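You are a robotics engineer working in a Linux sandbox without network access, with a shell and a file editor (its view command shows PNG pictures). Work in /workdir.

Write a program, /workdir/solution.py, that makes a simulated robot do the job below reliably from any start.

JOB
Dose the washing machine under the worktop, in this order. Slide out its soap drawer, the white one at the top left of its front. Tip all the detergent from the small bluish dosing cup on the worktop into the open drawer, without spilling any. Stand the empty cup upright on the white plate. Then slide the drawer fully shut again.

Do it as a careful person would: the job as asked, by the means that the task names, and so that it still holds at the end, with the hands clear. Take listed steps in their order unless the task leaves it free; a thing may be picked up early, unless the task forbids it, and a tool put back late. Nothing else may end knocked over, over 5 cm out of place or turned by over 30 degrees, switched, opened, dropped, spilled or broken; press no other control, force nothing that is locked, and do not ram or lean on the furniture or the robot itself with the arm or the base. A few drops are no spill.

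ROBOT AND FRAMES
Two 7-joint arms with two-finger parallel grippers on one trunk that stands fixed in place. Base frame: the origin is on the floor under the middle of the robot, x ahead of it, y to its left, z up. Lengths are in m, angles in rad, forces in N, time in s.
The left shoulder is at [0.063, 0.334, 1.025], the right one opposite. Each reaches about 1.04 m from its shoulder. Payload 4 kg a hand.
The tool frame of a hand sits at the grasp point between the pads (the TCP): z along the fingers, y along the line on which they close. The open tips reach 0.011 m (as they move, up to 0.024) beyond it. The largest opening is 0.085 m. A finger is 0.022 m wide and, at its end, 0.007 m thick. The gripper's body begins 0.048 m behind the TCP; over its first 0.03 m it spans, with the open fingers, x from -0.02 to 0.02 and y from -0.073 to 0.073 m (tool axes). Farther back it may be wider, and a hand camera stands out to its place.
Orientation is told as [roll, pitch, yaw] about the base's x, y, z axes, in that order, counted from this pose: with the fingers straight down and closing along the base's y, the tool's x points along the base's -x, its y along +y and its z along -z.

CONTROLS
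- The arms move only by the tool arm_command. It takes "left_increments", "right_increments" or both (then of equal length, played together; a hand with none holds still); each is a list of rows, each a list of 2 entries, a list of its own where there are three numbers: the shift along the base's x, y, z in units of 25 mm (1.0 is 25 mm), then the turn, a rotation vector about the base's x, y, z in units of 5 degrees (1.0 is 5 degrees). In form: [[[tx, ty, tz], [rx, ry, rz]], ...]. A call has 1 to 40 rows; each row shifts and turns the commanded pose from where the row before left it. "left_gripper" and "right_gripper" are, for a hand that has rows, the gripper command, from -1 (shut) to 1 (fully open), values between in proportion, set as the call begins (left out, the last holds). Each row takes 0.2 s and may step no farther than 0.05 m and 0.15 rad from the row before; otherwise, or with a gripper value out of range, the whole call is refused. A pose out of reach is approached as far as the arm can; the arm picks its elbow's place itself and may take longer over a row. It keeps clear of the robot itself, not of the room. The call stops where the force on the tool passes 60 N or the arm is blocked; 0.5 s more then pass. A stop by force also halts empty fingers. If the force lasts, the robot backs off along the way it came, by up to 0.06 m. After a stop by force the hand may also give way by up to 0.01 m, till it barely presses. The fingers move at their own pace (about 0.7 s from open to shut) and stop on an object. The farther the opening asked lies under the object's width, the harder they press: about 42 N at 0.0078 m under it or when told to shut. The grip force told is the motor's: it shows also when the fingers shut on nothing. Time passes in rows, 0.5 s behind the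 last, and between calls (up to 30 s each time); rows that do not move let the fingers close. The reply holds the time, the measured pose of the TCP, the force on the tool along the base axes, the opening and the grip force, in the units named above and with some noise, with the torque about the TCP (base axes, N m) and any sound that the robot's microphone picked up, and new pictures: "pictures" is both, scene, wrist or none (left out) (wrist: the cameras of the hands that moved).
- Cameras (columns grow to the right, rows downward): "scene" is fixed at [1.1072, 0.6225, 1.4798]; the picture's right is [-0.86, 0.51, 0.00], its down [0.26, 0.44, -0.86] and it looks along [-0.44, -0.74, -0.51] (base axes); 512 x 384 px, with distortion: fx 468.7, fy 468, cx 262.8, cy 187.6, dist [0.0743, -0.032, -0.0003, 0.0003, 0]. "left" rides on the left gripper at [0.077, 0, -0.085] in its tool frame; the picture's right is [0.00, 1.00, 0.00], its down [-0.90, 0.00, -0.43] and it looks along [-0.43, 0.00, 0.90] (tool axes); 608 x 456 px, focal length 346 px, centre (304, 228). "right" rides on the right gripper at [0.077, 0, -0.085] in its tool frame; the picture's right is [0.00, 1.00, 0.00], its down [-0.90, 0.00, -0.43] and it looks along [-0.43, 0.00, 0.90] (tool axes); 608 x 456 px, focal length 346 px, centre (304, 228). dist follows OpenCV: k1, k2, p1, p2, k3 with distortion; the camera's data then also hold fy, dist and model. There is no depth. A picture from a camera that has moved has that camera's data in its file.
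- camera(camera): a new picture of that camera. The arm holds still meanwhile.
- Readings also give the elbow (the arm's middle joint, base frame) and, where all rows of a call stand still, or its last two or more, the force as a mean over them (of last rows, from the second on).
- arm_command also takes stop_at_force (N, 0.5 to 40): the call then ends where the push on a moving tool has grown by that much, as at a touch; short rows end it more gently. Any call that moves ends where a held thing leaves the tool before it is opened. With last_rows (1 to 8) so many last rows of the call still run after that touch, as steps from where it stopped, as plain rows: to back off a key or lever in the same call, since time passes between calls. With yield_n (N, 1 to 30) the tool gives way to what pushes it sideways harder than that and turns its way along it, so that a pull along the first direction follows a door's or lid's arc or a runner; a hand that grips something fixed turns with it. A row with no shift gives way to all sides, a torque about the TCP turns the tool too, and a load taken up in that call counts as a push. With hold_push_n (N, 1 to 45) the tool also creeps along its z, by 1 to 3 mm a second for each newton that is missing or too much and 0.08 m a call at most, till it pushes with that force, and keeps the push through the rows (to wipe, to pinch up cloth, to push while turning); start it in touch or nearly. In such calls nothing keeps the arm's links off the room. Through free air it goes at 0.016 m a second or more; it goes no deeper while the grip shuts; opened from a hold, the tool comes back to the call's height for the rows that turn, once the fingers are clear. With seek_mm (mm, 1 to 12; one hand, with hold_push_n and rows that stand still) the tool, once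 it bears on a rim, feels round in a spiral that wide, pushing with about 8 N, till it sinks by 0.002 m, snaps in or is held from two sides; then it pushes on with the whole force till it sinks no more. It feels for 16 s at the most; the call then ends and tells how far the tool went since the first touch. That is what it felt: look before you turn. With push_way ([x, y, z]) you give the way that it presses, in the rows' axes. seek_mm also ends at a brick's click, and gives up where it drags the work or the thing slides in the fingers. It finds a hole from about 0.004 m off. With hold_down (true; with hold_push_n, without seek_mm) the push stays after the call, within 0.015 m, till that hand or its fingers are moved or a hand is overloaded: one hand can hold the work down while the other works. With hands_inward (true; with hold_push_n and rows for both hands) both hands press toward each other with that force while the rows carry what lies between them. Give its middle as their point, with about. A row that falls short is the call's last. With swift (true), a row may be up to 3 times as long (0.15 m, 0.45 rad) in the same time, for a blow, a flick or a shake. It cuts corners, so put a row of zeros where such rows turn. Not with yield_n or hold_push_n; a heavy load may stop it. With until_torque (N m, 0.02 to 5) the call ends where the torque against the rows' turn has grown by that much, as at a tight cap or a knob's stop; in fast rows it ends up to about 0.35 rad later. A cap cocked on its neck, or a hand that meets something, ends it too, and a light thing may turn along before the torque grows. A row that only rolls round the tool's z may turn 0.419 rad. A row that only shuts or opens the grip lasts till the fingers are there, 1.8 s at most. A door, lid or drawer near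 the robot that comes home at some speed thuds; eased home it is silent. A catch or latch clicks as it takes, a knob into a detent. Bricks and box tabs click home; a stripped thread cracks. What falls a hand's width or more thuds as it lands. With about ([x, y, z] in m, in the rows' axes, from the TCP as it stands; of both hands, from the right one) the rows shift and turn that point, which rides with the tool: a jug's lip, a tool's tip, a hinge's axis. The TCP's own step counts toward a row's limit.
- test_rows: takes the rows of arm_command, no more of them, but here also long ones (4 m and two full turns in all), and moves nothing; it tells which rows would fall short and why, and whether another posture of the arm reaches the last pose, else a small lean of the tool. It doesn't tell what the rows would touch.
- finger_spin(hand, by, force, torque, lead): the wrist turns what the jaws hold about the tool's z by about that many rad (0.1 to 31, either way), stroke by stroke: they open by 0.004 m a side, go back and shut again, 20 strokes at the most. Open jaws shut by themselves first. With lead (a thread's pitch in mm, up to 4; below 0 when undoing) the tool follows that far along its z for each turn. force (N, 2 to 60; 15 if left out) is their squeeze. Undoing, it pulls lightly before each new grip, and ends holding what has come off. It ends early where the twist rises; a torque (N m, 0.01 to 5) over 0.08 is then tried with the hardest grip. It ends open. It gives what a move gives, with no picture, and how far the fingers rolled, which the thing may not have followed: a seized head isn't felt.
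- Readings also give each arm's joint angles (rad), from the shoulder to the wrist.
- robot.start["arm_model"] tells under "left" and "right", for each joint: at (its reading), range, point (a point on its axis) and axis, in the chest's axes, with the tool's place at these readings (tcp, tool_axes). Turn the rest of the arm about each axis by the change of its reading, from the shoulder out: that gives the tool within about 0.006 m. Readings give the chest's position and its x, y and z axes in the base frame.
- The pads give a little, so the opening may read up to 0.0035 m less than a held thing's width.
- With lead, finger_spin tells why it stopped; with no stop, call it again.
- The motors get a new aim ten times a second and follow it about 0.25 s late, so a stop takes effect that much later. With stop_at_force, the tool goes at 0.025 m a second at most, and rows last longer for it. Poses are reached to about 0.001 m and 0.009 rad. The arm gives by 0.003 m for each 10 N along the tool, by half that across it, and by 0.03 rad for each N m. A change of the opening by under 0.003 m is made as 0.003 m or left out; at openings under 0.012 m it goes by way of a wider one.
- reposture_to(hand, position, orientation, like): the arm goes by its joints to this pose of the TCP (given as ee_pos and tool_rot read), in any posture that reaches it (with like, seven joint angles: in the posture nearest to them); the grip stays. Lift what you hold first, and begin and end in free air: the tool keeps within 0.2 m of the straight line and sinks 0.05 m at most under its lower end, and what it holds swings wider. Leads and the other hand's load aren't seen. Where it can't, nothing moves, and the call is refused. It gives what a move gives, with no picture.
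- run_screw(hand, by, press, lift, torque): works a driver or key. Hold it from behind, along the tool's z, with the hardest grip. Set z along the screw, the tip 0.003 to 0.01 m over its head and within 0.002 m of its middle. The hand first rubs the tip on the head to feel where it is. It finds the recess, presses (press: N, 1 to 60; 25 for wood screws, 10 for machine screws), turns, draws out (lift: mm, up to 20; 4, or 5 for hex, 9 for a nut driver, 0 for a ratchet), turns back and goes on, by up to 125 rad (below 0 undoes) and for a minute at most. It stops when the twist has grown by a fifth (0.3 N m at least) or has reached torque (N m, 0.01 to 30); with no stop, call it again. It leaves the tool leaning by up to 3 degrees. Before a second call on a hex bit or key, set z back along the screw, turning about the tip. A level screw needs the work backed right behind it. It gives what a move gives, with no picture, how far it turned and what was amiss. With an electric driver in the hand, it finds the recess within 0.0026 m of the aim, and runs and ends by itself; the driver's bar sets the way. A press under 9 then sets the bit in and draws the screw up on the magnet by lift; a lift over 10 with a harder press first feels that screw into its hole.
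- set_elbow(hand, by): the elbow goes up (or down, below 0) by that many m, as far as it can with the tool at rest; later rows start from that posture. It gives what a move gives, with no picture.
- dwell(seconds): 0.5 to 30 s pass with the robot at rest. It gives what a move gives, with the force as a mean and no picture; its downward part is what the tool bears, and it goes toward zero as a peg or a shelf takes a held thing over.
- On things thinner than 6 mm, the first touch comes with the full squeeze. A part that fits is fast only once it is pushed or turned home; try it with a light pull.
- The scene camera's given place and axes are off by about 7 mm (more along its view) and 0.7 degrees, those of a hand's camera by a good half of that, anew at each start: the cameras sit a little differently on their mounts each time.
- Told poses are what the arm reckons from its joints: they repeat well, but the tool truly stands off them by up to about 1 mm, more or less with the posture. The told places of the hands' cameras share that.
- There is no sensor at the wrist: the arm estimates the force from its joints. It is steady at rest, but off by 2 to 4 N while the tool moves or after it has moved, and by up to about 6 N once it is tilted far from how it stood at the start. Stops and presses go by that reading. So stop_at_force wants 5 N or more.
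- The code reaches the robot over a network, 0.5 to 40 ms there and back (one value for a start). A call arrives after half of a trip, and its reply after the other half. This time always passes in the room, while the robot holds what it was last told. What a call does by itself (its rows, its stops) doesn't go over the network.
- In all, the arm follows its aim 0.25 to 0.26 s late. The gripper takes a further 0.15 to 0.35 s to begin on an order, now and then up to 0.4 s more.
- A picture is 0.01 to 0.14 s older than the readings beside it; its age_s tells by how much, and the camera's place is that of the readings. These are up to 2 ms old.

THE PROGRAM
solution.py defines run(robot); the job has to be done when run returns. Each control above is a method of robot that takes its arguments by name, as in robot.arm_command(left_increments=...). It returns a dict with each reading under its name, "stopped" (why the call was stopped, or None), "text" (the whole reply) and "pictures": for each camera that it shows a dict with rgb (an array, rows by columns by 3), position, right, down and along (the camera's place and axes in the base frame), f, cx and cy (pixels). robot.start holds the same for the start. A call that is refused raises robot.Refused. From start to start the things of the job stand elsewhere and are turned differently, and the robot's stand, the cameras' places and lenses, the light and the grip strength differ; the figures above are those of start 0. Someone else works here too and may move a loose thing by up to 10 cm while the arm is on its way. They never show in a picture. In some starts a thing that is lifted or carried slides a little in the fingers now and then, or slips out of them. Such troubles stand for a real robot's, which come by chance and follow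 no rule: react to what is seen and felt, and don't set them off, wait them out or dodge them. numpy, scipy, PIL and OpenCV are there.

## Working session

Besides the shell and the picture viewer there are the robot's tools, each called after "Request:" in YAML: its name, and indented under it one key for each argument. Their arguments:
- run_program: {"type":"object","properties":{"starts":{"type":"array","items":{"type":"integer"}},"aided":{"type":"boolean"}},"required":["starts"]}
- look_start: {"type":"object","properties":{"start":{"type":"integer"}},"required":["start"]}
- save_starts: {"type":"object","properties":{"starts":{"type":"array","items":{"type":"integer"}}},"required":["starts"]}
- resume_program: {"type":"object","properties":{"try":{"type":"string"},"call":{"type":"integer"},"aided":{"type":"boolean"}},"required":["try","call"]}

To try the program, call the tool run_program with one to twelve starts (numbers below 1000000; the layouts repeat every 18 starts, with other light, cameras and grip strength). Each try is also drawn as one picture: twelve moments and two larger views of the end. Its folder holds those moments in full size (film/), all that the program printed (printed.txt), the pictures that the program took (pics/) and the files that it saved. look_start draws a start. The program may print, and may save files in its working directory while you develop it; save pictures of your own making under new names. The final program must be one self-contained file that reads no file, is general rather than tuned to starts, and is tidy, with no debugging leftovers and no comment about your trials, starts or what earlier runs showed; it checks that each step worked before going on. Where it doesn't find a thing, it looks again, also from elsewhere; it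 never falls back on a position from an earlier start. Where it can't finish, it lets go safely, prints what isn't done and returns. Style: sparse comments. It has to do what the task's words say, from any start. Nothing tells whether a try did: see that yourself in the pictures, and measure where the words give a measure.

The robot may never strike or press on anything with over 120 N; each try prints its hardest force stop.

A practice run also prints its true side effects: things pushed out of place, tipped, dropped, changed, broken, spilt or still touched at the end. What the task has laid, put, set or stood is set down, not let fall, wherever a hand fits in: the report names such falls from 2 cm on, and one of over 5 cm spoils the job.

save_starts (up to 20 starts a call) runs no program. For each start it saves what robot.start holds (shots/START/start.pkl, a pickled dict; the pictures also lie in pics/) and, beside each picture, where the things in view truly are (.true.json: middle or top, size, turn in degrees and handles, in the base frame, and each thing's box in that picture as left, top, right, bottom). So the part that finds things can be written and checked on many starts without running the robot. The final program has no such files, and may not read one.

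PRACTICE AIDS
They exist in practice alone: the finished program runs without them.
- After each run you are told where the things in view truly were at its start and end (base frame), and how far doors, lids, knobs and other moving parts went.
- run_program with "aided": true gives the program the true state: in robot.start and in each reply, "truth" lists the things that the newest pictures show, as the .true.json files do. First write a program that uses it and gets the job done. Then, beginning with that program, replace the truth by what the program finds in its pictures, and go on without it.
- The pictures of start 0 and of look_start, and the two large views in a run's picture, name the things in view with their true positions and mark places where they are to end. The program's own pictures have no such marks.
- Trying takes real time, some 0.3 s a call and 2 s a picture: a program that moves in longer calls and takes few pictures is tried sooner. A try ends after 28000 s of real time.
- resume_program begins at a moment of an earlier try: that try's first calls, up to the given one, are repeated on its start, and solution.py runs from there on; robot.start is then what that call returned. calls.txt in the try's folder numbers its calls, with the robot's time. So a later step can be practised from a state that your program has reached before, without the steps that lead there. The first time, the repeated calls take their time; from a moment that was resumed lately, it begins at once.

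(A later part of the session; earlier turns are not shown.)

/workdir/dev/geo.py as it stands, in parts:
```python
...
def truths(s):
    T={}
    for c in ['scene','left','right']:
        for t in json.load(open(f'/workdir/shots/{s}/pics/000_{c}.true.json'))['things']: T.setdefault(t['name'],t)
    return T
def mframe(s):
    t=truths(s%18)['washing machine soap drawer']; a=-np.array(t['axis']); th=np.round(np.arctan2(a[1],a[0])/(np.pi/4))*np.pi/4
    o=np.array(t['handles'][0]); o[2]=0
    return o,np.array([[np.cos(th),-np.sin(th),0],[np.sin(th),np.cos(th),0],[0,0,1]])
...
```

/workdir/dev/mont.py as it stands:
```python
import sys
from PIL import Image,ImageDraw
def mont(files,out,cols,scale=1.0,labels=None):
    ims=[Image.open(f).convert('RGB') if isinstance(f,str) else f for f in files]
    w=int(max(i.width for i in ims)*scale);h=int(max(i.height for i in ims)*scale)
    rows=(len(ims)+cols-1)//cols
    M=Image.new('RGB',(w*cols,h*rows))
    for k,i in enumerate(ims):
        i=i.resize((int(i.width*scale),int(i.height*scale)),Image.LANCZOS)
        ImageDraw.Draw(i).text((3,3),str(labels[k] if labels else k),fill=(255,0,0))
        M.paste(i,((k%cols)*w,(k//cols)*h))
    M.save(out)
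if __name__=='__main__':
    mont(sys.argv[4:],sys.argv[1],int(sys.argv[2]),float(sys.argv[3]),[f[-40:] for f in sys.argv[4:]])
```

```bash
cd /workdir; for s in 11 3 9 10 2 4; do echo == $s; awk '/arm_c/ && $0 ~ /gap 0.0(49|5[0-9])[0-9]* (1[0-9]|2[0-9]|3[0-9]|4[0-9])/ {f=1} f' runs/008_start$s/log.txt | grep -v plate | cut -c1-150 | head -24; done
```

```text
== 11
43 arm_c l t 91.2 p [ 0.085  -0.1984  0.9362] F [0.6 4.3 2.2] gap 0.0508 17.6 q [ 0.77  0.9  -0.31  1.58 -0.77 -0.75  0.7 ] 
44 arm_c l t 93.5 p [ 0.0838 -0.1989  0.994 ] F [ 1.7  3.8 -1.7] gap 0.0508 17.6 q [ 0.78  0.79 -0.3   1.56 -0.92 -0.65  0.84] 
  #   cup [ 0.0875 -0.1987  0.988 ] {'tilt': 1, 'foot_top_z': [0.957, 1.018]}
46 arm_c l t 99.2 p [-0.0709  0.0397  0.9931] F [-0.5  3.6 -1.1] gap 0.0496 15.2 q [ 0.02  0.64 -0.52  2.03 -0.09 -0.64  0.38] 
  #   cup [-0.0666  0.0403  0.987 ] {'tilt': 1, 'foot_top_z': [0.956, 1.018]}
48 arm_c l t 102.7 p [-0.0758 -0.0014  0.8778] F [0.5 4.7 1.5] gap 0.0496 15.7 q [ 0.17  0.92 -0.46  2.12 -0.09 -1.03  0.4 ] 
49 arm_c l t 111.2 p [-0.0767 -0.0046  0.8802] F [1.1 5.4 1.6] gap 0.0496 14.9 q [-0.49  1.26 -1.14  1.76  0.09  0.02 -0.13] 
50 arm_c l t 116.8 p [-0.0735  0.0218  0.8986] F [1.1 4.7 0.9] gap 0.0496 15.6 q [-0.56  1.62 -1.31  1.42 -0.19  0.58 -0.32] 
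51 dwell l t 119.3 p [-0.0735  0.0215  0.8985] F [1.1 4.6 0.8] gap 0.0496 15.3 q [-0.56  1.62 -1.31  1.42 -0.19  0.58 -0.32] 
  #   cup [-0.0709  0.0148  0.901 ] {'tilt': 120, 'foot_top_z': [0.861, 0.94]}
53 arm_c l t 123.8 p [-0.0726 -0.0212  0.848 ] F [ -0.8 -14.8  16.8] gap 0.0512 19.1 q [ 0.17  1.02 -0.48  2.11 -0.04 -1.12  0.4 ] 
54 arm_c l t 126.7 p [-0.0747  0.0595  0.9826] F [0.1 2.3 0.1] gap 0.0496 18.8 q [ 0.03  0.65 -0.48  2.02 -0.1  -0.64  0.39] 
== 3
37 arm_c r t 59.3 p [ 0.0521 -0.3429  0.9369] F [-0.5  0.4  1.9] gap 0.0536 19.2 q [ 1.02  0.83  0.49  1.82 -1.92 -0.89  0.67] 
38 arm_c r t 61.6 p [ 0.0528 -0.3432  0.9933] F [ 0.9  1.5 -2.6] gap 0.0536 19.5 q [ 1.01  0.71  0.48  1.8  -1.95 -0.96  0.82] 
  #   cup [ 0.0553 -0.347   0.987 ] {'tilt': 0, 'foot_top_z': [0.956, 1.017]}
40 arm_c r t 69.2 p [-0.0707  0.0387  0.9936] F [ 0.1 -1.3  0.1] gap 0.0541 24.0 q [ 1.4   0.64  0.3   1.9  -1.32 -0.73  0.6 ] 
  #   cup [-0.0667  0.04    0.979 ] {'tilt': 2, 'foot_top_z': [0.948, 1.011]}
42 arm_c r t 72.8 p [-0.0948  0.072   0.8768] F [-0.3 -1.1  1.1] gap 0.0541 23.3 q [ 1.45  0.92  0.26  1.84 -1.23 -0.83  0.31] 
43 arm_c r t 81.3 p [-0.0966  0.0733  0.8798] F [-0.4 -1.9  0.6] gap 0.0541 22.9 q [ 0.62  0.83 -0.38  2.09 -0.13 -0.86 -1.02] 
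44 arm_c r t 86.8 p [-0.0802  0.0532  0.8976] F [ 1.  -1.8  1.7] gap 0.0541 22.9 q [ 0.08  1.23 -0.74  2.08  0.58 -1.06 -1.61] 
45 dwell r t 89.3 p [-0.0806  0.053   0.8973] F [ 1.1 -1.8  1.8] gap 0.0541 23.1 q [ 0.08  1.23 -0.74  2.08  0.58 -1.07 -1.61] 
  #   cup [-0.0847  0.066   0.904 ] {'tilt': 122, 'foot_top_z': [0.86, 0.949]}
47 arm_c r t 93.8 p [-0.1016  0.0959  0.8526] F [-1.9 28.2 17.5] gap 0.0536 21.2 q [ 1.46  1.    0.25  1.81 -1.16 -0.87  0.18] 
48 arm_c r t 96.5 p [-0.0641  0.0144  0.9768] F [0.2 1.3 1. ] gap 0.0512 18.6 q [ 1.41  0.65  0.33  1.94 -1.31 -0.73  0.58] 
== 9
38 arm_c l t 75.4 p [ 0.2814 -0.036   0.9363] F [ 0.7  2.5 -1.8] gap 0.0521 21.5 q [ 1.    1.32  0.26  0.51 -0.72  0.16  0.48] 
39 arm_c l t 77.8 p [ 0.2823 -0.0377  0.9942] F [ 1.6  1.6 -2.4] gap 0.0508 17.6 q [ 1.02  1.27  0.39  0.45 -0.7   0.28  0.34] 
  #   cup [ 0.287  -0.0389  0.988 ] {'tilt': 1, 'foot_top_z': [0.957, 1.019]}
41 arm_c l t 84.8 p [-0.0697  0.0397  0.9936] F [ 1.3  2.5 -2. ] gap 0.0508 17.5 q [ 1.25  0.57  0.09  2.03 -0.9  -0.76  0.42] 
  #   cup [-0.0652  0.0403  0.987 ] {'tilt': 1, 'foot_top_z': [0.956, 1.018]}
43 arm_c l t 88.3 p [-0.0758 -0.0007  0.8778] F [ 1.3  2.7 -3. ] gap 0.0508 17.6 q [ 1.29  0.87  0.02  2.01 -0.86 -1.    0.2 ] 
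44 arm_c l t 96.8 p [-0.0752 -0.0042  0.8803] F [ 0.6  1.9 -1.3] gap 0.0502 18.1 q [ 0.38  0.92 -0.66  2.09  0.08 -0.74 -0.82] 
45 arm_c l t 102.3 p [-0.0724  0.0215  0.8984] F [ 2.7 -1.4 -3.6] gap 0.0502 17.4 q [-0.15  1.54 -1.18  1.97  0.65 -0.47 -1.25] 
46 dwell l t 104.9 p [-0.0724  0.0214  0.8982] F [ 2.9 -1.5 -3.7] gap 0.0502 17.4 q [-0.15  1.54 -1.18  1.97  0.65 -0.47 -1.25] 
  #   cup [-0.068   0.0148  0.901 ] {'tilt': 122, 'foot_top_z': [0.861, 0.94]}
48 arm_c l t 109.4 p [-0.0748 -0.0252  0.8484] F [ -0.3 -20.8  13.9] gap 0.0502 18.4 q [ 1.31  0.96 -0.    1.99 -0.81 -1.06  0.12] 
49 arm_c l t 112.1 p [-0.071   0.063   0.9818] F [ 0.4  0.8 -2.4] gap 0.0495 18.8 q [ 1.23  0.59  0.1   2.04 -0.92 -0.77  0.44] 
== 10
36 arm_c l t 64.5 p [0.0839 0.017  0.9354] F [ 0.1 -0.9  0.9] gap 0.0505 16.5 q [ 0.44  0.9  -0.33  1.59 -0.4  -0.58  0.54] 
37 arm_c l t 66.9 p [0.0837 0.0178 0.9942] F [ 3.  -0.1 -1.5] gap 0.0505 16.5 q [ 0.46  0.79 -0.29  1.57 -0.48 -0.47  0.58] 
  #   cup [0.0871 0.0198 0.989 ] {'tilt': 0, 'foot_top_z': [0.958, 1.019]}
39 arm_c l t 70.3 p [-0.0711  0.0394  0.9944] F [ 2.9 -1.3  0. ] gap 0.0505 16.5 q [ 0.18  0.6  -0.46  2.08 -0.21 -0.72  0.38] 
  #   cup [-0.0677  0.0403  0.989 ] {'tilt': 0, 'foot_top_z': [0.959, 1.019]}
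41 arm_c l t 73.9 p [-0.0753 -0.0013  0.8771] F [ 0.6 -1.3 -0.7] gap 0.0505 16.8 q [ 0.31  0.91 -0.43  2.15 -0.2  -1.11  0.38] 
42 arm_c l t 82.4 p [-0.076  -0.004   0.8797] F [ 0.8  1.3 -1. ] gap 0.0505 16.1 q [-0.42  1.24 -1.12  1.86  0.13 -0.13 -0.21] 
43 arm_c l t 88.0 p [-0.0725  0.0222  0.8971] F [ 0.4 -2.1 -0.6] gap 0.0505 16.2 q [-0.56  1.67 -1.37  1.56 -0.1   0.4  -0.37] 
44 dwell l t 90.5 p [-0.0728  0.0222  0.8969] F [ 0.2 -1.5 -0.5] gap 0.0505 15.7 q [-0.56  1.67 -1.36  1.56 -0.1   0.4  -0.37] 
  #   cup [-0.0699  0.017   0.898 ] {'tilt': 120, 'foot_top_z': [0.858, 0.939]}
46 arm_c l t 95.1 p [-0.0714 -0.0259  0.8477] F [  0.4 -24.5  18.3] gap 0.0498 16.4 q [ 0.33  1.01 -0.44  2.14 -0.14 -1.2   0.36] 
47 arm_c l t 98.0 p [-0.0752  0.0639  0.9814] F [ 1.4 -2.5 -1.7] gap 0.0505 16.7 q [ 0.17  0.63 -0.44  2.08 -0.22 -0.74  0.41] 
== 2
36 arm_c l t 70.6 p [ 0.0815 -0.2292  0.9355] F [-0.5 -0.7  2. ] gap 0.0531 22.7 q [-0.81  1.09 -1.02  1.82 -1.02  0.34  2.32] 
37 arm_c l t 72.9 p [ 0.0797 -0.2299  0.9939] F [ 0.9 -1.3  1.6] gap 0.0531 23.6 q [-0.8   0.92 -0.98  1.8  -1.02  0.45  2.18] 
  #   cup [ 0.0815 -0.233   0.988 ] {'tilt': 0, 'foot_top_z': [0.958, 1.018]}
39 arm_c l t 78.9 p [-0.0698  0.0429  0.9938] F [ 0.3 -1.6  0.5] gap 0.0531 23.1 q [-1.54  0.8  -0.9   1.97 -0.84  0.84  2.25] 
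  #   cup [-0.0675  0.04    0.988 ] {'tilt': 0, 'foot_top_z': [0.958, 1.018]}
41 arm_c l t 82.5 p [-0.0986  0.014   0.8773] F [-1.6 -1.   2.8] gap 0.0531 23.0 q [-1.55  1.1  -0.86  2.14 -0.89  0.55  2.6 ] 
42 arm_c l t 91.0 p [-0.1015  0.0113  0.8997] F [-1.8  0.1  1.1] gap 0.0531 22.7 q [-1.24  1.12 -0.48  1.77 -0.8   1.29  1.38] 
43 arm_c l t 96.6 p [-0.0839  0.0287  0.9176] F [ 0.3 -1.1  2.2] gap 0.0531 22.5 q [-1.16  1.29 -0.38  1.63 -0.96  1.6   0.68] 
44 dwell l t 99.1 p [-0.0841  0.0285  0.9174] F [ 0.4 -1.   2.3] gap 0.0531 22.5 q [-1.17  1.29 -0.38  1.63 -0.96  1.6   0.68] 
  #   cup [-0.0855  0.022   0.921 ] {'tilt': 120, 'foot_top_z': [0.879, 0.962]}
46 arm_c l t 103.8 p [-0.0988  0.0139  0.8569] F [-0.8 -1.5  1.3] gap 0.0531 23.6 q [-1.54  1.15 -0.84  2.14 -0.88  0.52  2.63] 
47 arm_c l t 106.3 p [-0.0704  0.0426  0.9943] F [ 0.7 -0.2  0.5] gap 0.0531 22.9 q [-1.54  0.79 -0.9   1.99 -0.86  0.83  2.27] 
  #   cup [-0.0675  0.04    0.988 ] {'tilt': 0, 'foot_top_z': [0.958, 1.019]}
  #   cup [-0.0675  0.04    0.988 ] {'tilt': 0, 'foot_top_z': [0.958, 1.019]}
  #   cup [-0.0675  0.04    0.988 ] {'tilt': 0, 'foot_top_z': [0.958, 1.019]}
51 arm_c l t 112.0 p [0.1492 0.3575 0.9936] F [-1.6 -2.7  1.2] gap 0.0531 23.5 q [-1.18  1.08 -0.61  1.03 -0.83  0.81  1.76] 
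  #   cup [0.1535 0.356  0.988 ] {'tilt': 0, 'foot_top_z': [0.958, 1.019]}
  #   cup [0.1535 0.356  0.988 ] {'tilt': 0, 'foot_top_z': [0.958, 1.019]}
54 arm_c l t 113.6 p [0.1482 0.3581 0.9565] F [-0.3  0.1  2.1] gap 0.0531 23.3 q [-1.19  1.14 -0.62  1.05 -0.83  0.78  1.83] 
55 arm_c l t 119.0 p [0.1491 0.3578 0.9406] F [-1.  -1.4  2.2] gap 0.0531 23.1 q [-1.19  1.17 -0.64  1.06 -0.83  0.76  1.86]  stopped in row 24 (left 
  # down [0.15276005 0.35706293 0.90510336]
56 arm_c l t 120.1 p [0.1491 0.3577 0.9404] F [-1.3 -1.7  1.5] gap 0.0851 0.0 q [-1.19  1.17 -0.64  1.06 -0.83  0.76  1.86] 
57 arm_c l t 123.0 p [0.0663 0.3803 1.0149] F [ 1.9 -2.1  1. ] gap 0.0851 0.1 q [-1.35  1.01 -0.64  1.15 -0.81  0.89  1.81] 
  #   cup [0.1525 0.356  0.935 ] {'tilt': 0, 'foot_top_z': [0.905, 0.965]}
== 4
39 arm_c r t 79.1 p [ 0.278  -0.222   0.9359] F [ 2.4 -0.8 -0.9] gap 0.0536 30.1 q [ 0.78  1.58  1.82  1.94 -2.21  0.95  0.8 ] 
40 arm_c r t 81.5 p [ 0.2769 -0.2219  0.9934] F [ 1.6 -0.2 -3.7] gap 0.0536 29.8 q [ 0.78  1.46  1.89  1.9  -2.06  0.98  0.78] 
  #   cup [ 0.2807 -0.222   0.988 ] {'tilt': 1, 'foot_top_z': [0.957, 1.018]}
42 arm_c r t 89.7 p [-0.0695  0.0388  0.9935] F [ 3.3 -2.5 -1.4] gap 0.0536 29.6 q [ 1.47  1.52  1.94  1.85 -1.88  0.92  0.5 ] 
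  #   cup [-0.0665  0.0403  0.988 ] {'tilt': 1, 'foot_top_z': [0.957, 1.018]}
44 arm_c r t 93.3 p [-0.0537  0.0004  0.8781] F [ 2.1  0.3 -0.1] gap 0.0536 30.1 q [ 1.48  1.76  1.8   2.03 -2.22  0.93  0.64] 
45 arm_c r t 101.9 p [-0.0531 -0.0029  0.8873] F [ 2.1 -1.  -1.9] gap 0.0536 29.3 q [ 1.37  1.77  1.98  1.31 -1.03  1.22  0.47] 
46 arm_c r t 107.4 p [-0.0624  0.0214  0.9048] F [ 3.  -1.  -2.2] gap 0.0536 29.6 q [ 1.18  1.85  2.06  0.69 -0.6   1.58  0.7 ] 
47 dwell r t 109.9 p [-0.0627  0.0214  0.9049] F [ 3.  -0.8 -2.2] gap 0.0536 29.5 q [ 1.18  1.85  2.06  0.69 -0.6   1.58  0.7 ] 
  #   cup [-0.0566  0.0177  0.907 ] {'tilt': 119, 'foot_top_z': [0.861, 0.953]}
49 arm_c r t 114.5 p [-0.0531 -0.0006  0.8497] F [ 2.3 -4.4  8.1] gap 0.0536 29.4 q [ 1.49  1.82  1.75  2.03 -2.3   0.88  0.62] 
50 arm_c r t 117.5 p [-0.0704  0.0386  0.9885] F [ 2.4 -1.  -1.6] gap 0.0536 28.8 q [ 1.47  1.5   1.91  1.84 -1.86  0.9   0.5 ] 
  #   cup [-0.0672  0.0396  0.983 ] {'tilt': 1, 'foot_top_z': [0.952, 1.013]}
  #   cup [-0.0672  0.0396  0.983 ] {'tilt': 1, 'foot_top_z': [0.952, 1.013]}
  #   cup [-0.0672  0.0396  0.982 ] {'tilt': 1, 'foot_top_z': [0.952, 1.013]}
54 arm_c r t 121.8 p [0.1477 0.176  0.9932] F [ 1.  -1.  -1.9] gap 0.0536 29.3 q [ 0.85  1.46  1.82  1.05 -1.86  0.8   0.29] 
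  #   cup [0.1499 0.1775 0.988 ] {'tilt': 1, 'foot_top_z': [0.957, 1.019]}
  #   cup [0.1506 0.1782 0.988 ] {'tilt': 1, 'foot_top_z': [0.957, 1.019]}
57 arm_c r t 123.4 p [0.1466 0.1761 0.9577] F [ 4. -1.  0.] gap 0.0531 28.3 q [ 0.86  1.51  1.8   1.09 -1.92  0.77  0.32] 
58 arm_c r t 128.7 p [0.1469 0.1758 0.9404] F [ 2.8 -1.7  0.2] gap 0.0531 28.1 q [ 0.87  1.54  1.78  1.1  -1.94  0.73  0.35]  stopped in row 24 (right
  # down [0.14912265 0.17808807 0.90448838]
59 arm_c r t 130.1 p [0.1469 0.1758 0.9404] F [ 2.8 -1.7 -0.2] gap 0.0847 0.0 q [ 0.87  1.53  1.78  1.1  -1.93  0.74  0.34] 
60 arm_c r t 133.0 p [0.0868 0.1156 1.0156] F [ 3.3  0.3 -1.1] gap 0.0847 0.1 q [ 1.05  1.42  1.84  1.41 -1.91  0.88  0.5 ] 
  #   cup [0.1506 0.1782 0.935 ] {'tilt': 0, 'foot_top_z': [0.905, 0.965]}
```

```bash
cd /workdir && python3 - <<'E'
import sys; sys.path.insert(0,'dev')
from mont import mont
fs=[f'shots/{s}/pics/000_{c}.png' for s in range(0,9) for c in ('scene','left','right')]
mont(fs,'view/a.png',6,0.52,[f[6:-4] for f in fs])
fs=[f'shots/{s}/pics/000_{c}.png' for s in range(9,18) for c in ('scene','left','right')]
mont(fs,'view/b.png',6,0.52,[f[6:-4] for f in fs])
E
```

```text
(no output)
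```

View /workdir/view/a.png

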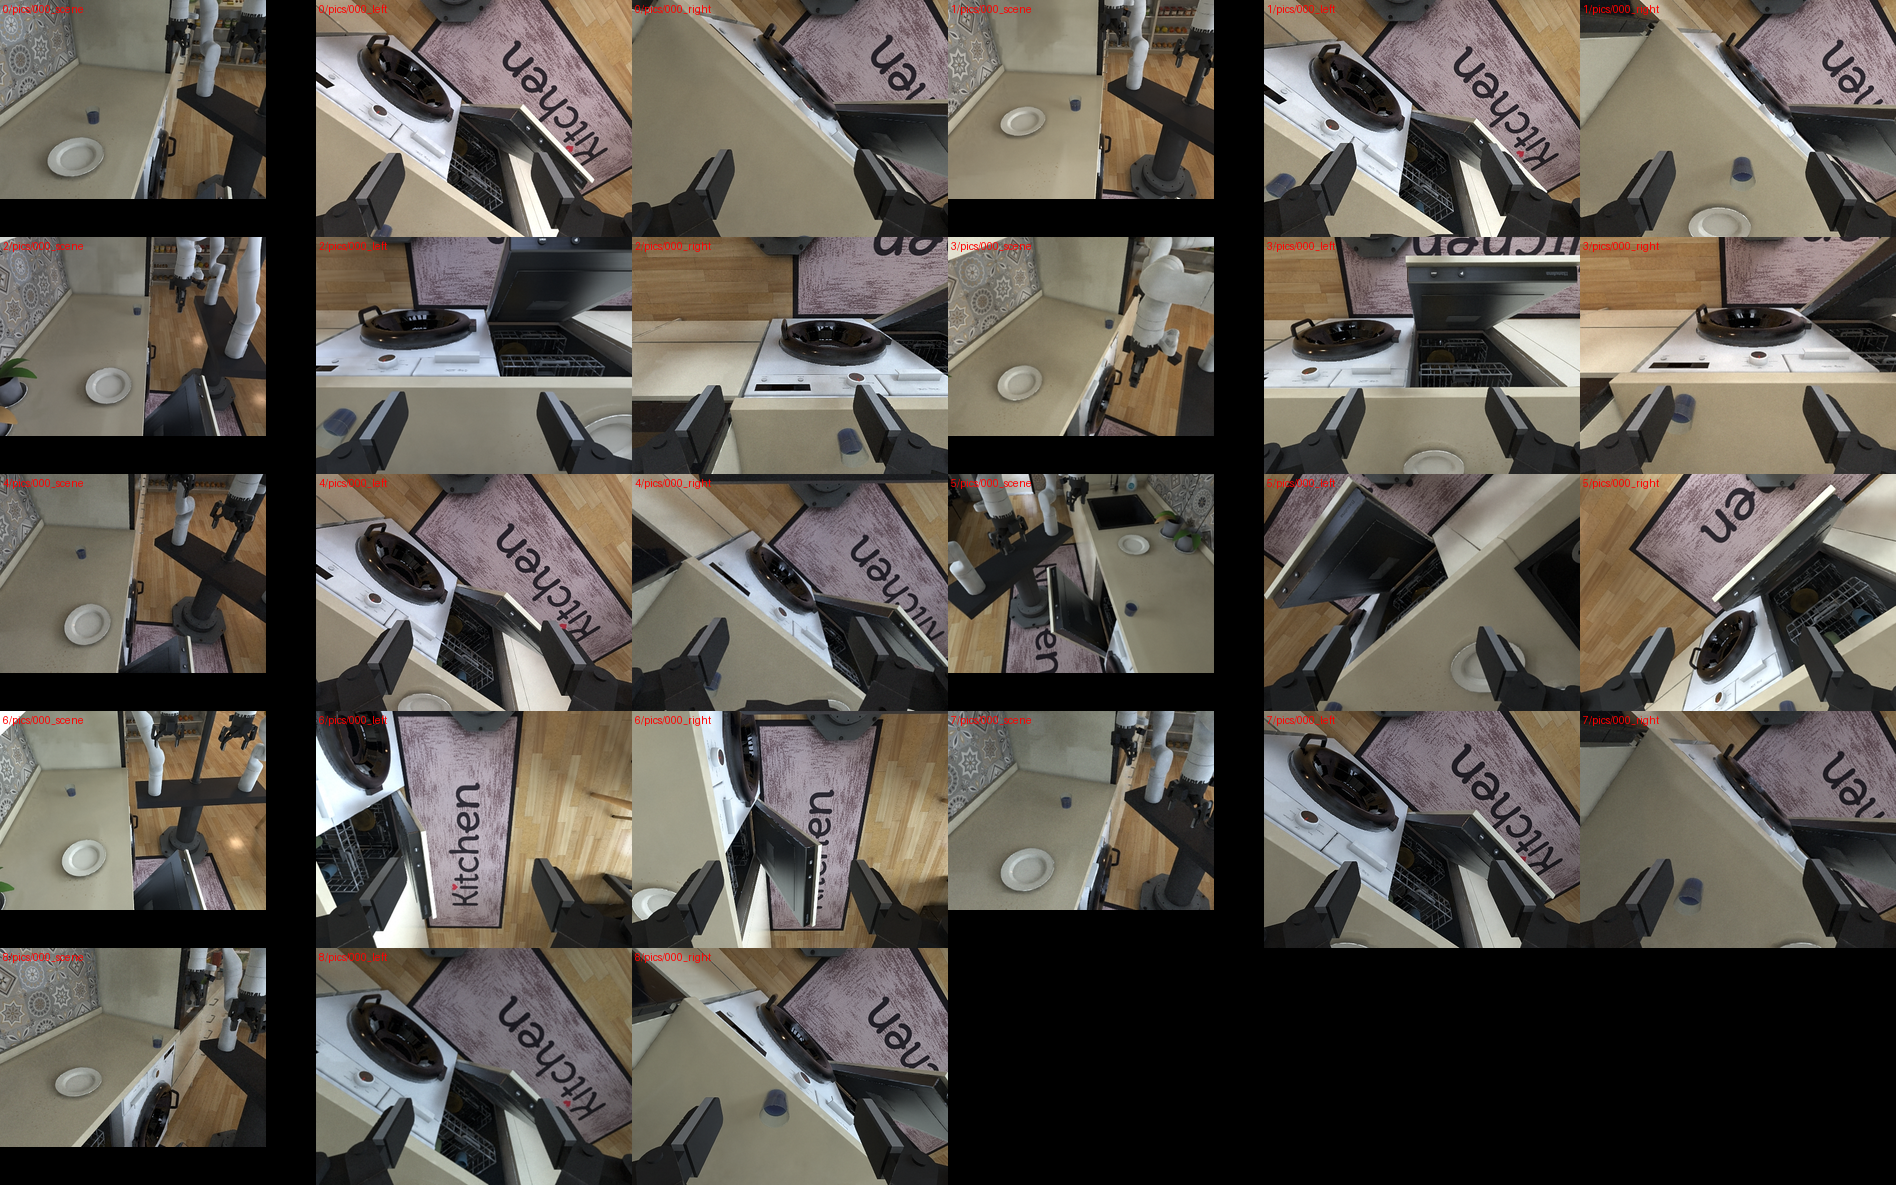

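View /workdir/view/b.png

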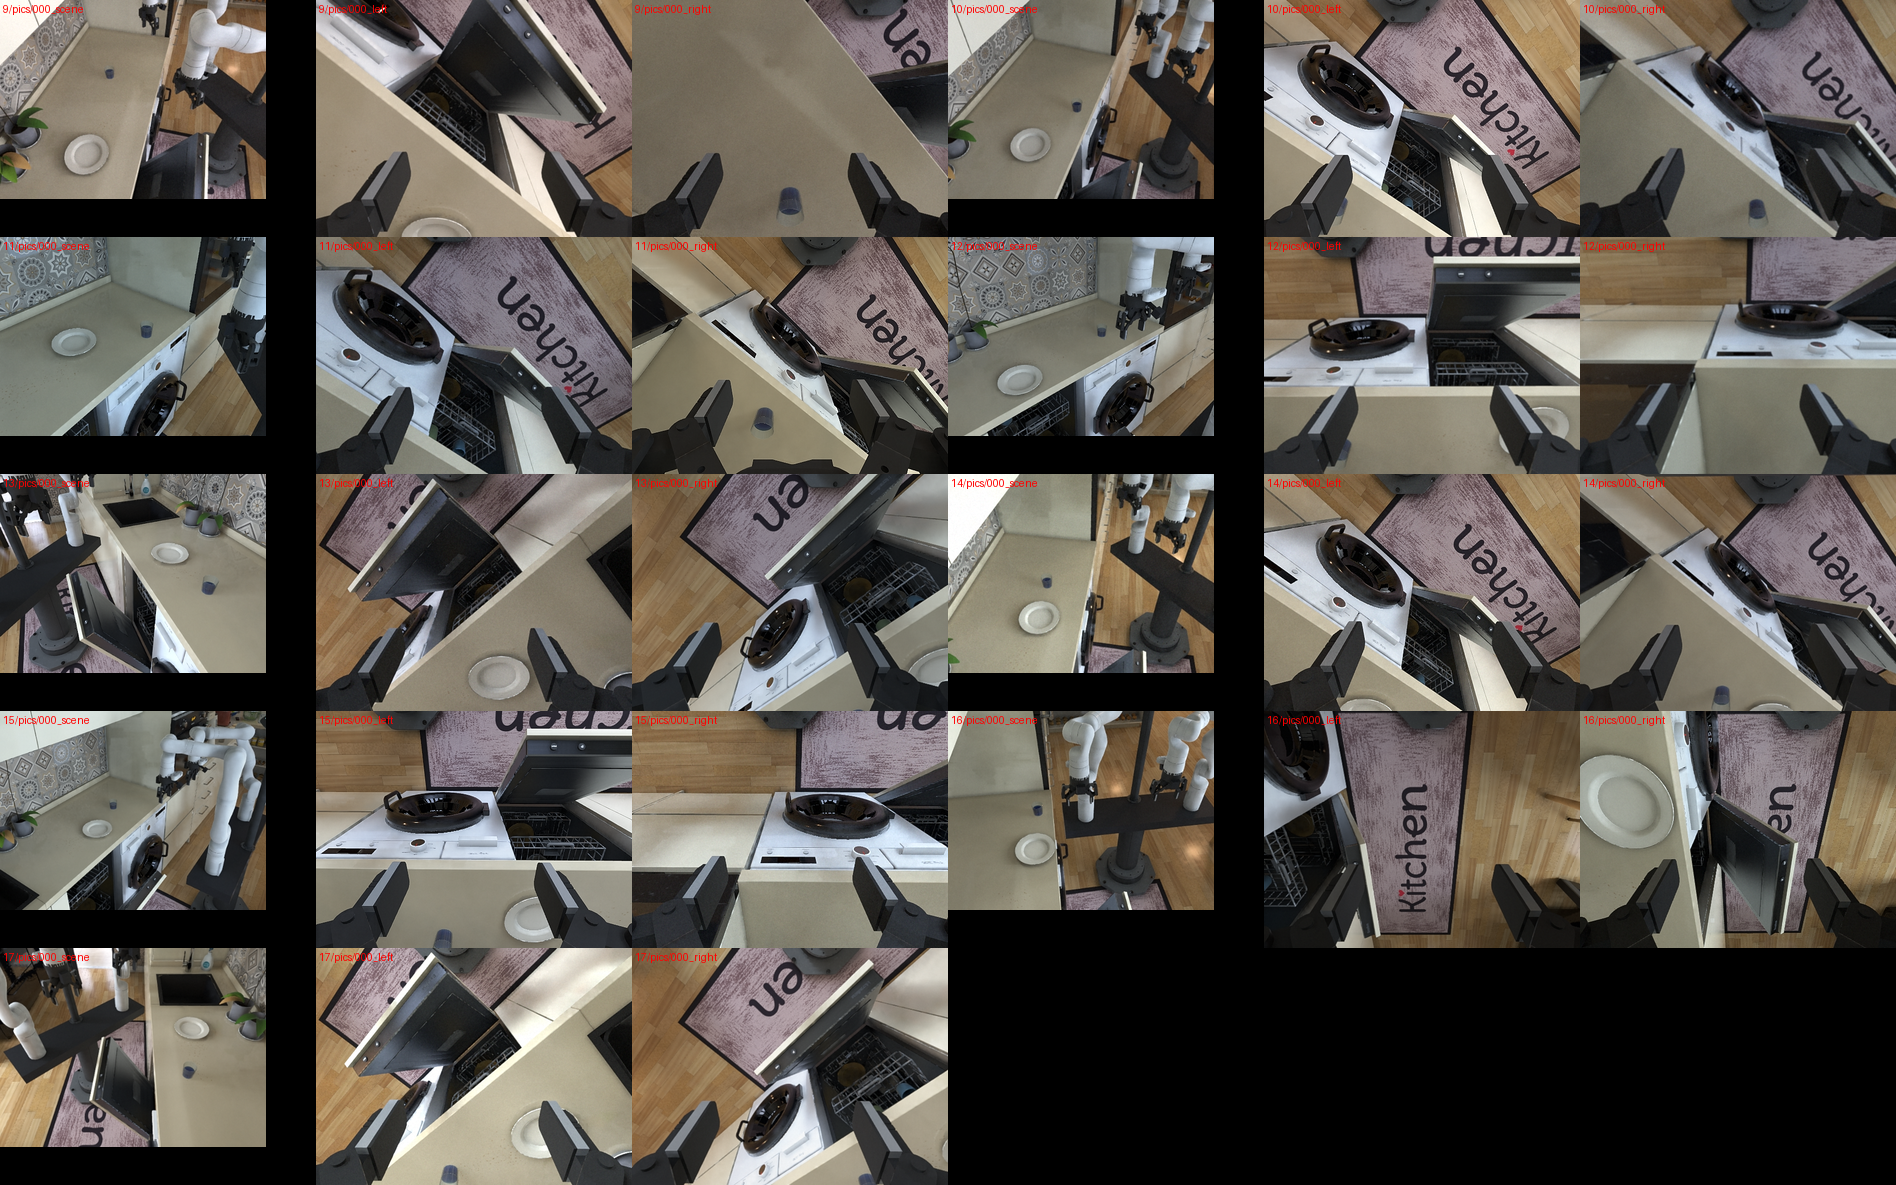

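```bash
cd /workdir && cat > dev/recs.py <<'E'
import pickle,glob,cv2,numpy as np,re
from PIL import Image
def load(run):
    R=pickle.load(open(f'{run}/rec.pkl','rb'))
    for r in R:
        r['pic']['rgb']=cv2.imdecode(r['pic']['rgb'],cv2.IMREAD_UNCHANGED); r['run']=run; r['start']=int(re.search(r'start(\d+)',run).group(1))
    return R
def allrecs(pat,tag=None,cam=None):
    out=[]
    for run in sorted(glob.glob(pat)):
        try: R=load(run)
        except FileNotFoundError: continue
        out+=[r for r in R if (tag is None or tag in r['tags']) and (cam is None or (r['cam']=='scene')==(cam=='scene'))]
    return out
E
python3 - <<'E'
import sys; sys.path.insert(0,'/workdir/dev')
from recs import *; from mont import mont
print(hasattr(cv2,'createLineSegmentDetector'),cv2.__version__)
R=allrecs('/workdir/runs/008*','refine_kitchen')
mont([Image.fromarray(r['pic']['rgb']) for r in R],'/workdir/view/a.png',4,0.78,[f"{r['start']} {r['n']}" for r in R])
E
```

```text
True 4.12.0
```

View /workdir/view/a.png

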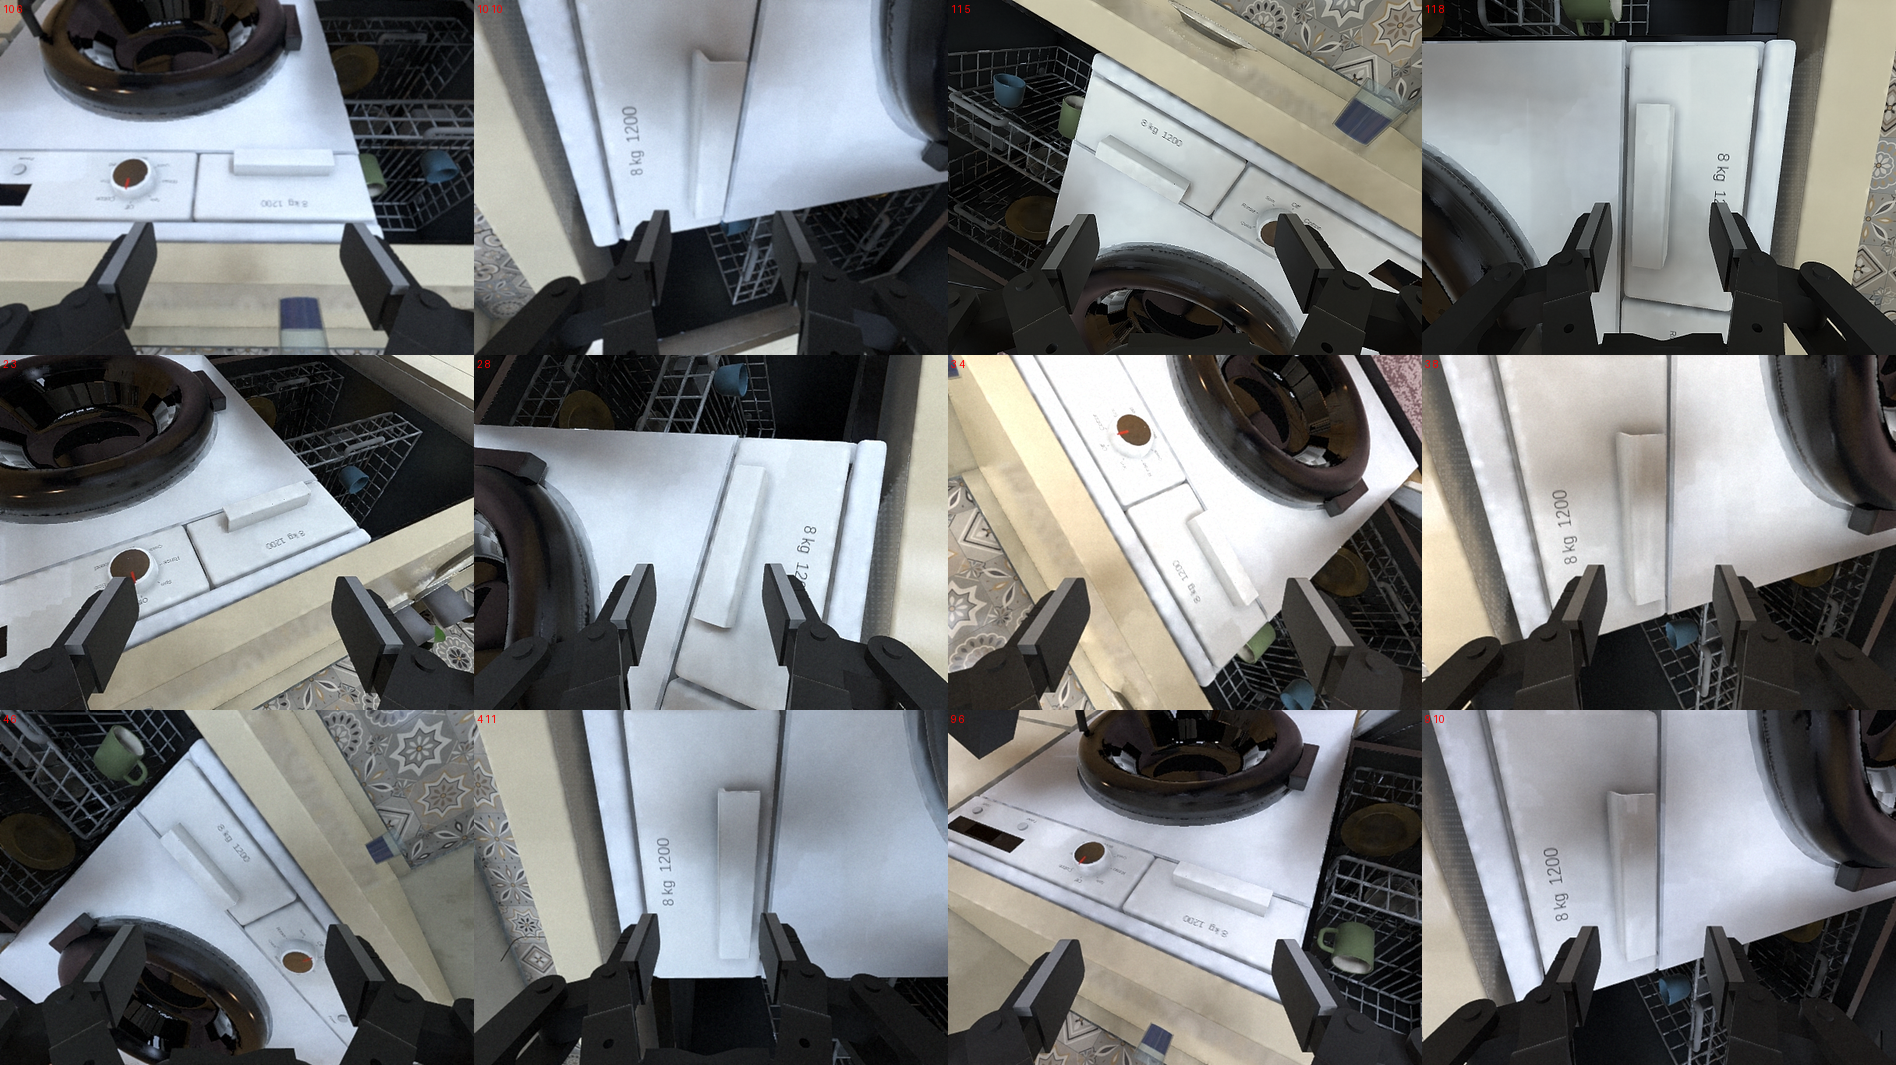

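```bash
cd /workdir && python3 - <<'E'
import sys; sys.path.insert(0,'/workdir/dev')
from recs import *; from mont import mont
R=[r for r in allrecs('/workdir/runs/008_start[24]') if 'refine_kitchen' not in r['tags'] and (r['cam']!='scene' or 'place_cup' in r['tags'])]
R=[r for i,r in enumerate(R) if not (r['cam']=='scene' and R[i-2]['cam']!='scene')]
print(len(R))
mont([Image.fromarray(r['pic']['rgb']) for r in R],'/workdir/view/a.png',6,0.52,[f"{r['start']} {r['n']} {[t for t in r['tags'] if t in ('pick_cup','pour','place_cup','shut_drawer')]}" for r in R])
from geo import *
seen={}
for s in range(18):
    o,M=mframe(s)
    for n,t in truths(s).items(): seen.setdefault(n,((np.array(t['centre'])-o)@M).round(2))
print(seen)
E
```

```text
24
{'washing machine soap drawer': array([ 0.1 , -0.  ,  0.77]), 'detergent dosing cup': array([0.26, 0.06, 0.93]), 'white side plate': array([0.22, 0.27, 0.91]), 'washing machine program dial': array([ 0.01, -0.18,  0.78]), 'washing machine power button': array([ 0.02, -0.33,  0.76]), 'washing machine start button': array([ 0.02, -0.44,  0.76]), 'dishwasher start key': array([-0.26,  0.19,  0.75]), 'dishwasher programme key': array([-0.26,  0.26,  0.75]), 'oven door': array([ 0.03, -0.8 ,  1.11]), 'oven mode dial': array([ 0.01, -0.63,  1.4 ])}
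```

View /workdir/view/a.png

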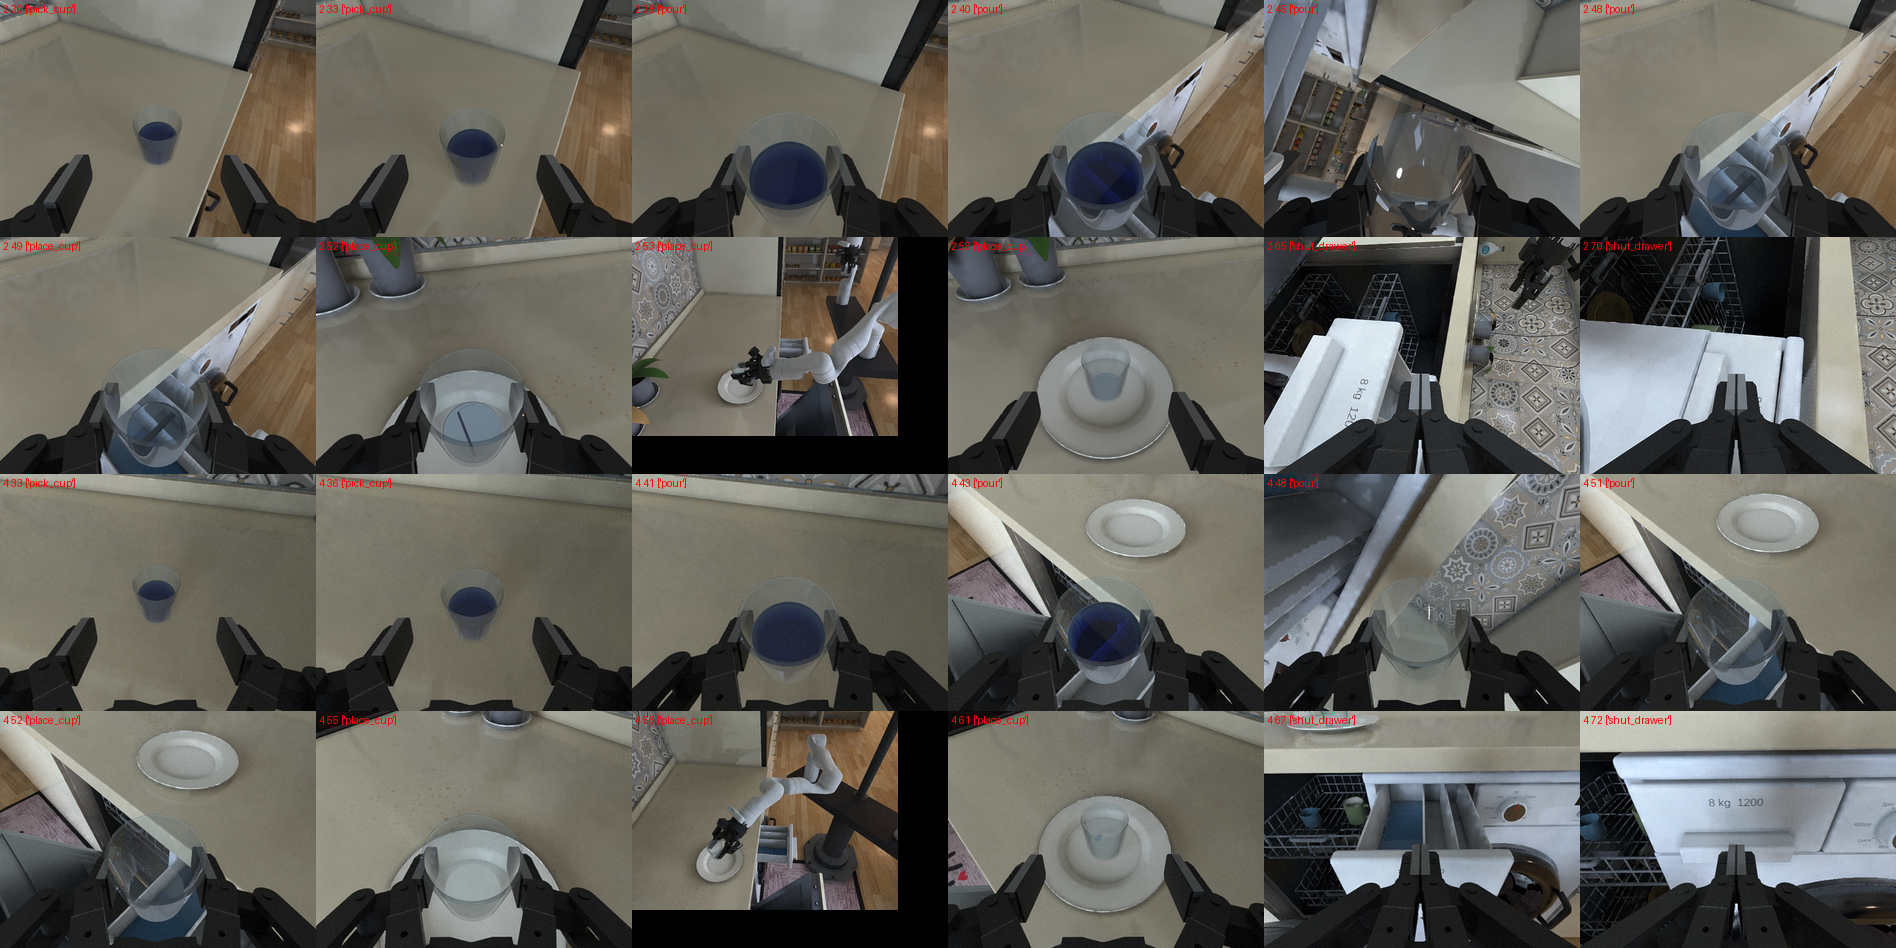

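```bash
cd /workdir && python3 - <<'E'
import sys; sys.path.insert(0,'/workdir/dev')
from recs import *; from mont import mont
R=[r for r in allrecs('/workdir/runs/008_start[24]') if (r['start'],r['n']) in [(2,46),(2,48),(2,52),(2,58),(4,48),(4,51),(4,55),(4,61)]]
mont([Image.fromarray(r['pic']['rgb'][150:456,150:456]) for r in R],'/workdir/view/a.png',4,1.5,[f"{r['start']} {r['n']}" for r in R])
for r in R[:2]: print([t for t in r['truth'] if 'cup' in t['name'] or 'inside' in t['name']])
E
grep -n "" runs/008_start2/calls.txt | sed -n 40,50p | cut -c1-200
```

```text
[{'name': 'detergent dosing cup', 'centre': [0.497, 0.447, 0.988], 'size': [0.056, 0.056, 0.06], 'yaw': -141.0, 'tilt': 0, 'foot_top_z': [0.958, 1.019]}, {'name': 'washing machine soap drawer inside', 'top': [0.511, 0.447, 0.741], 'size': [0.08, 0.15], 'yaw': -90.0}]
[{'name': 'detergent dosing cup', 'centre': [0.718, 0.763, 0.988], 'size': [0.056, 0.056, 0.06], 'yaw': -112.0, 'tilt': 0, 'foot_top_z': [0.958, 1.019]}, {'name': 'washing machine soap drawer inside', 'top': [0.511, 0.447, 0.741], 'size': [0.08, 0.15], 'yaw': -90.0}]
40:40 79.0 s camera
41:41 82.5 s arm_command
42:42 91.0 s arm_command
43:43 96.6 s arm_command
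44:44 99.1 s dwell
45:45 99.1 s camera
46:46 103.8 s arm_command
47:47 106.3 s arm_command
48:48 106.3 s camera
49:49 106.4 s camera
50:50 106.4 s camera
```

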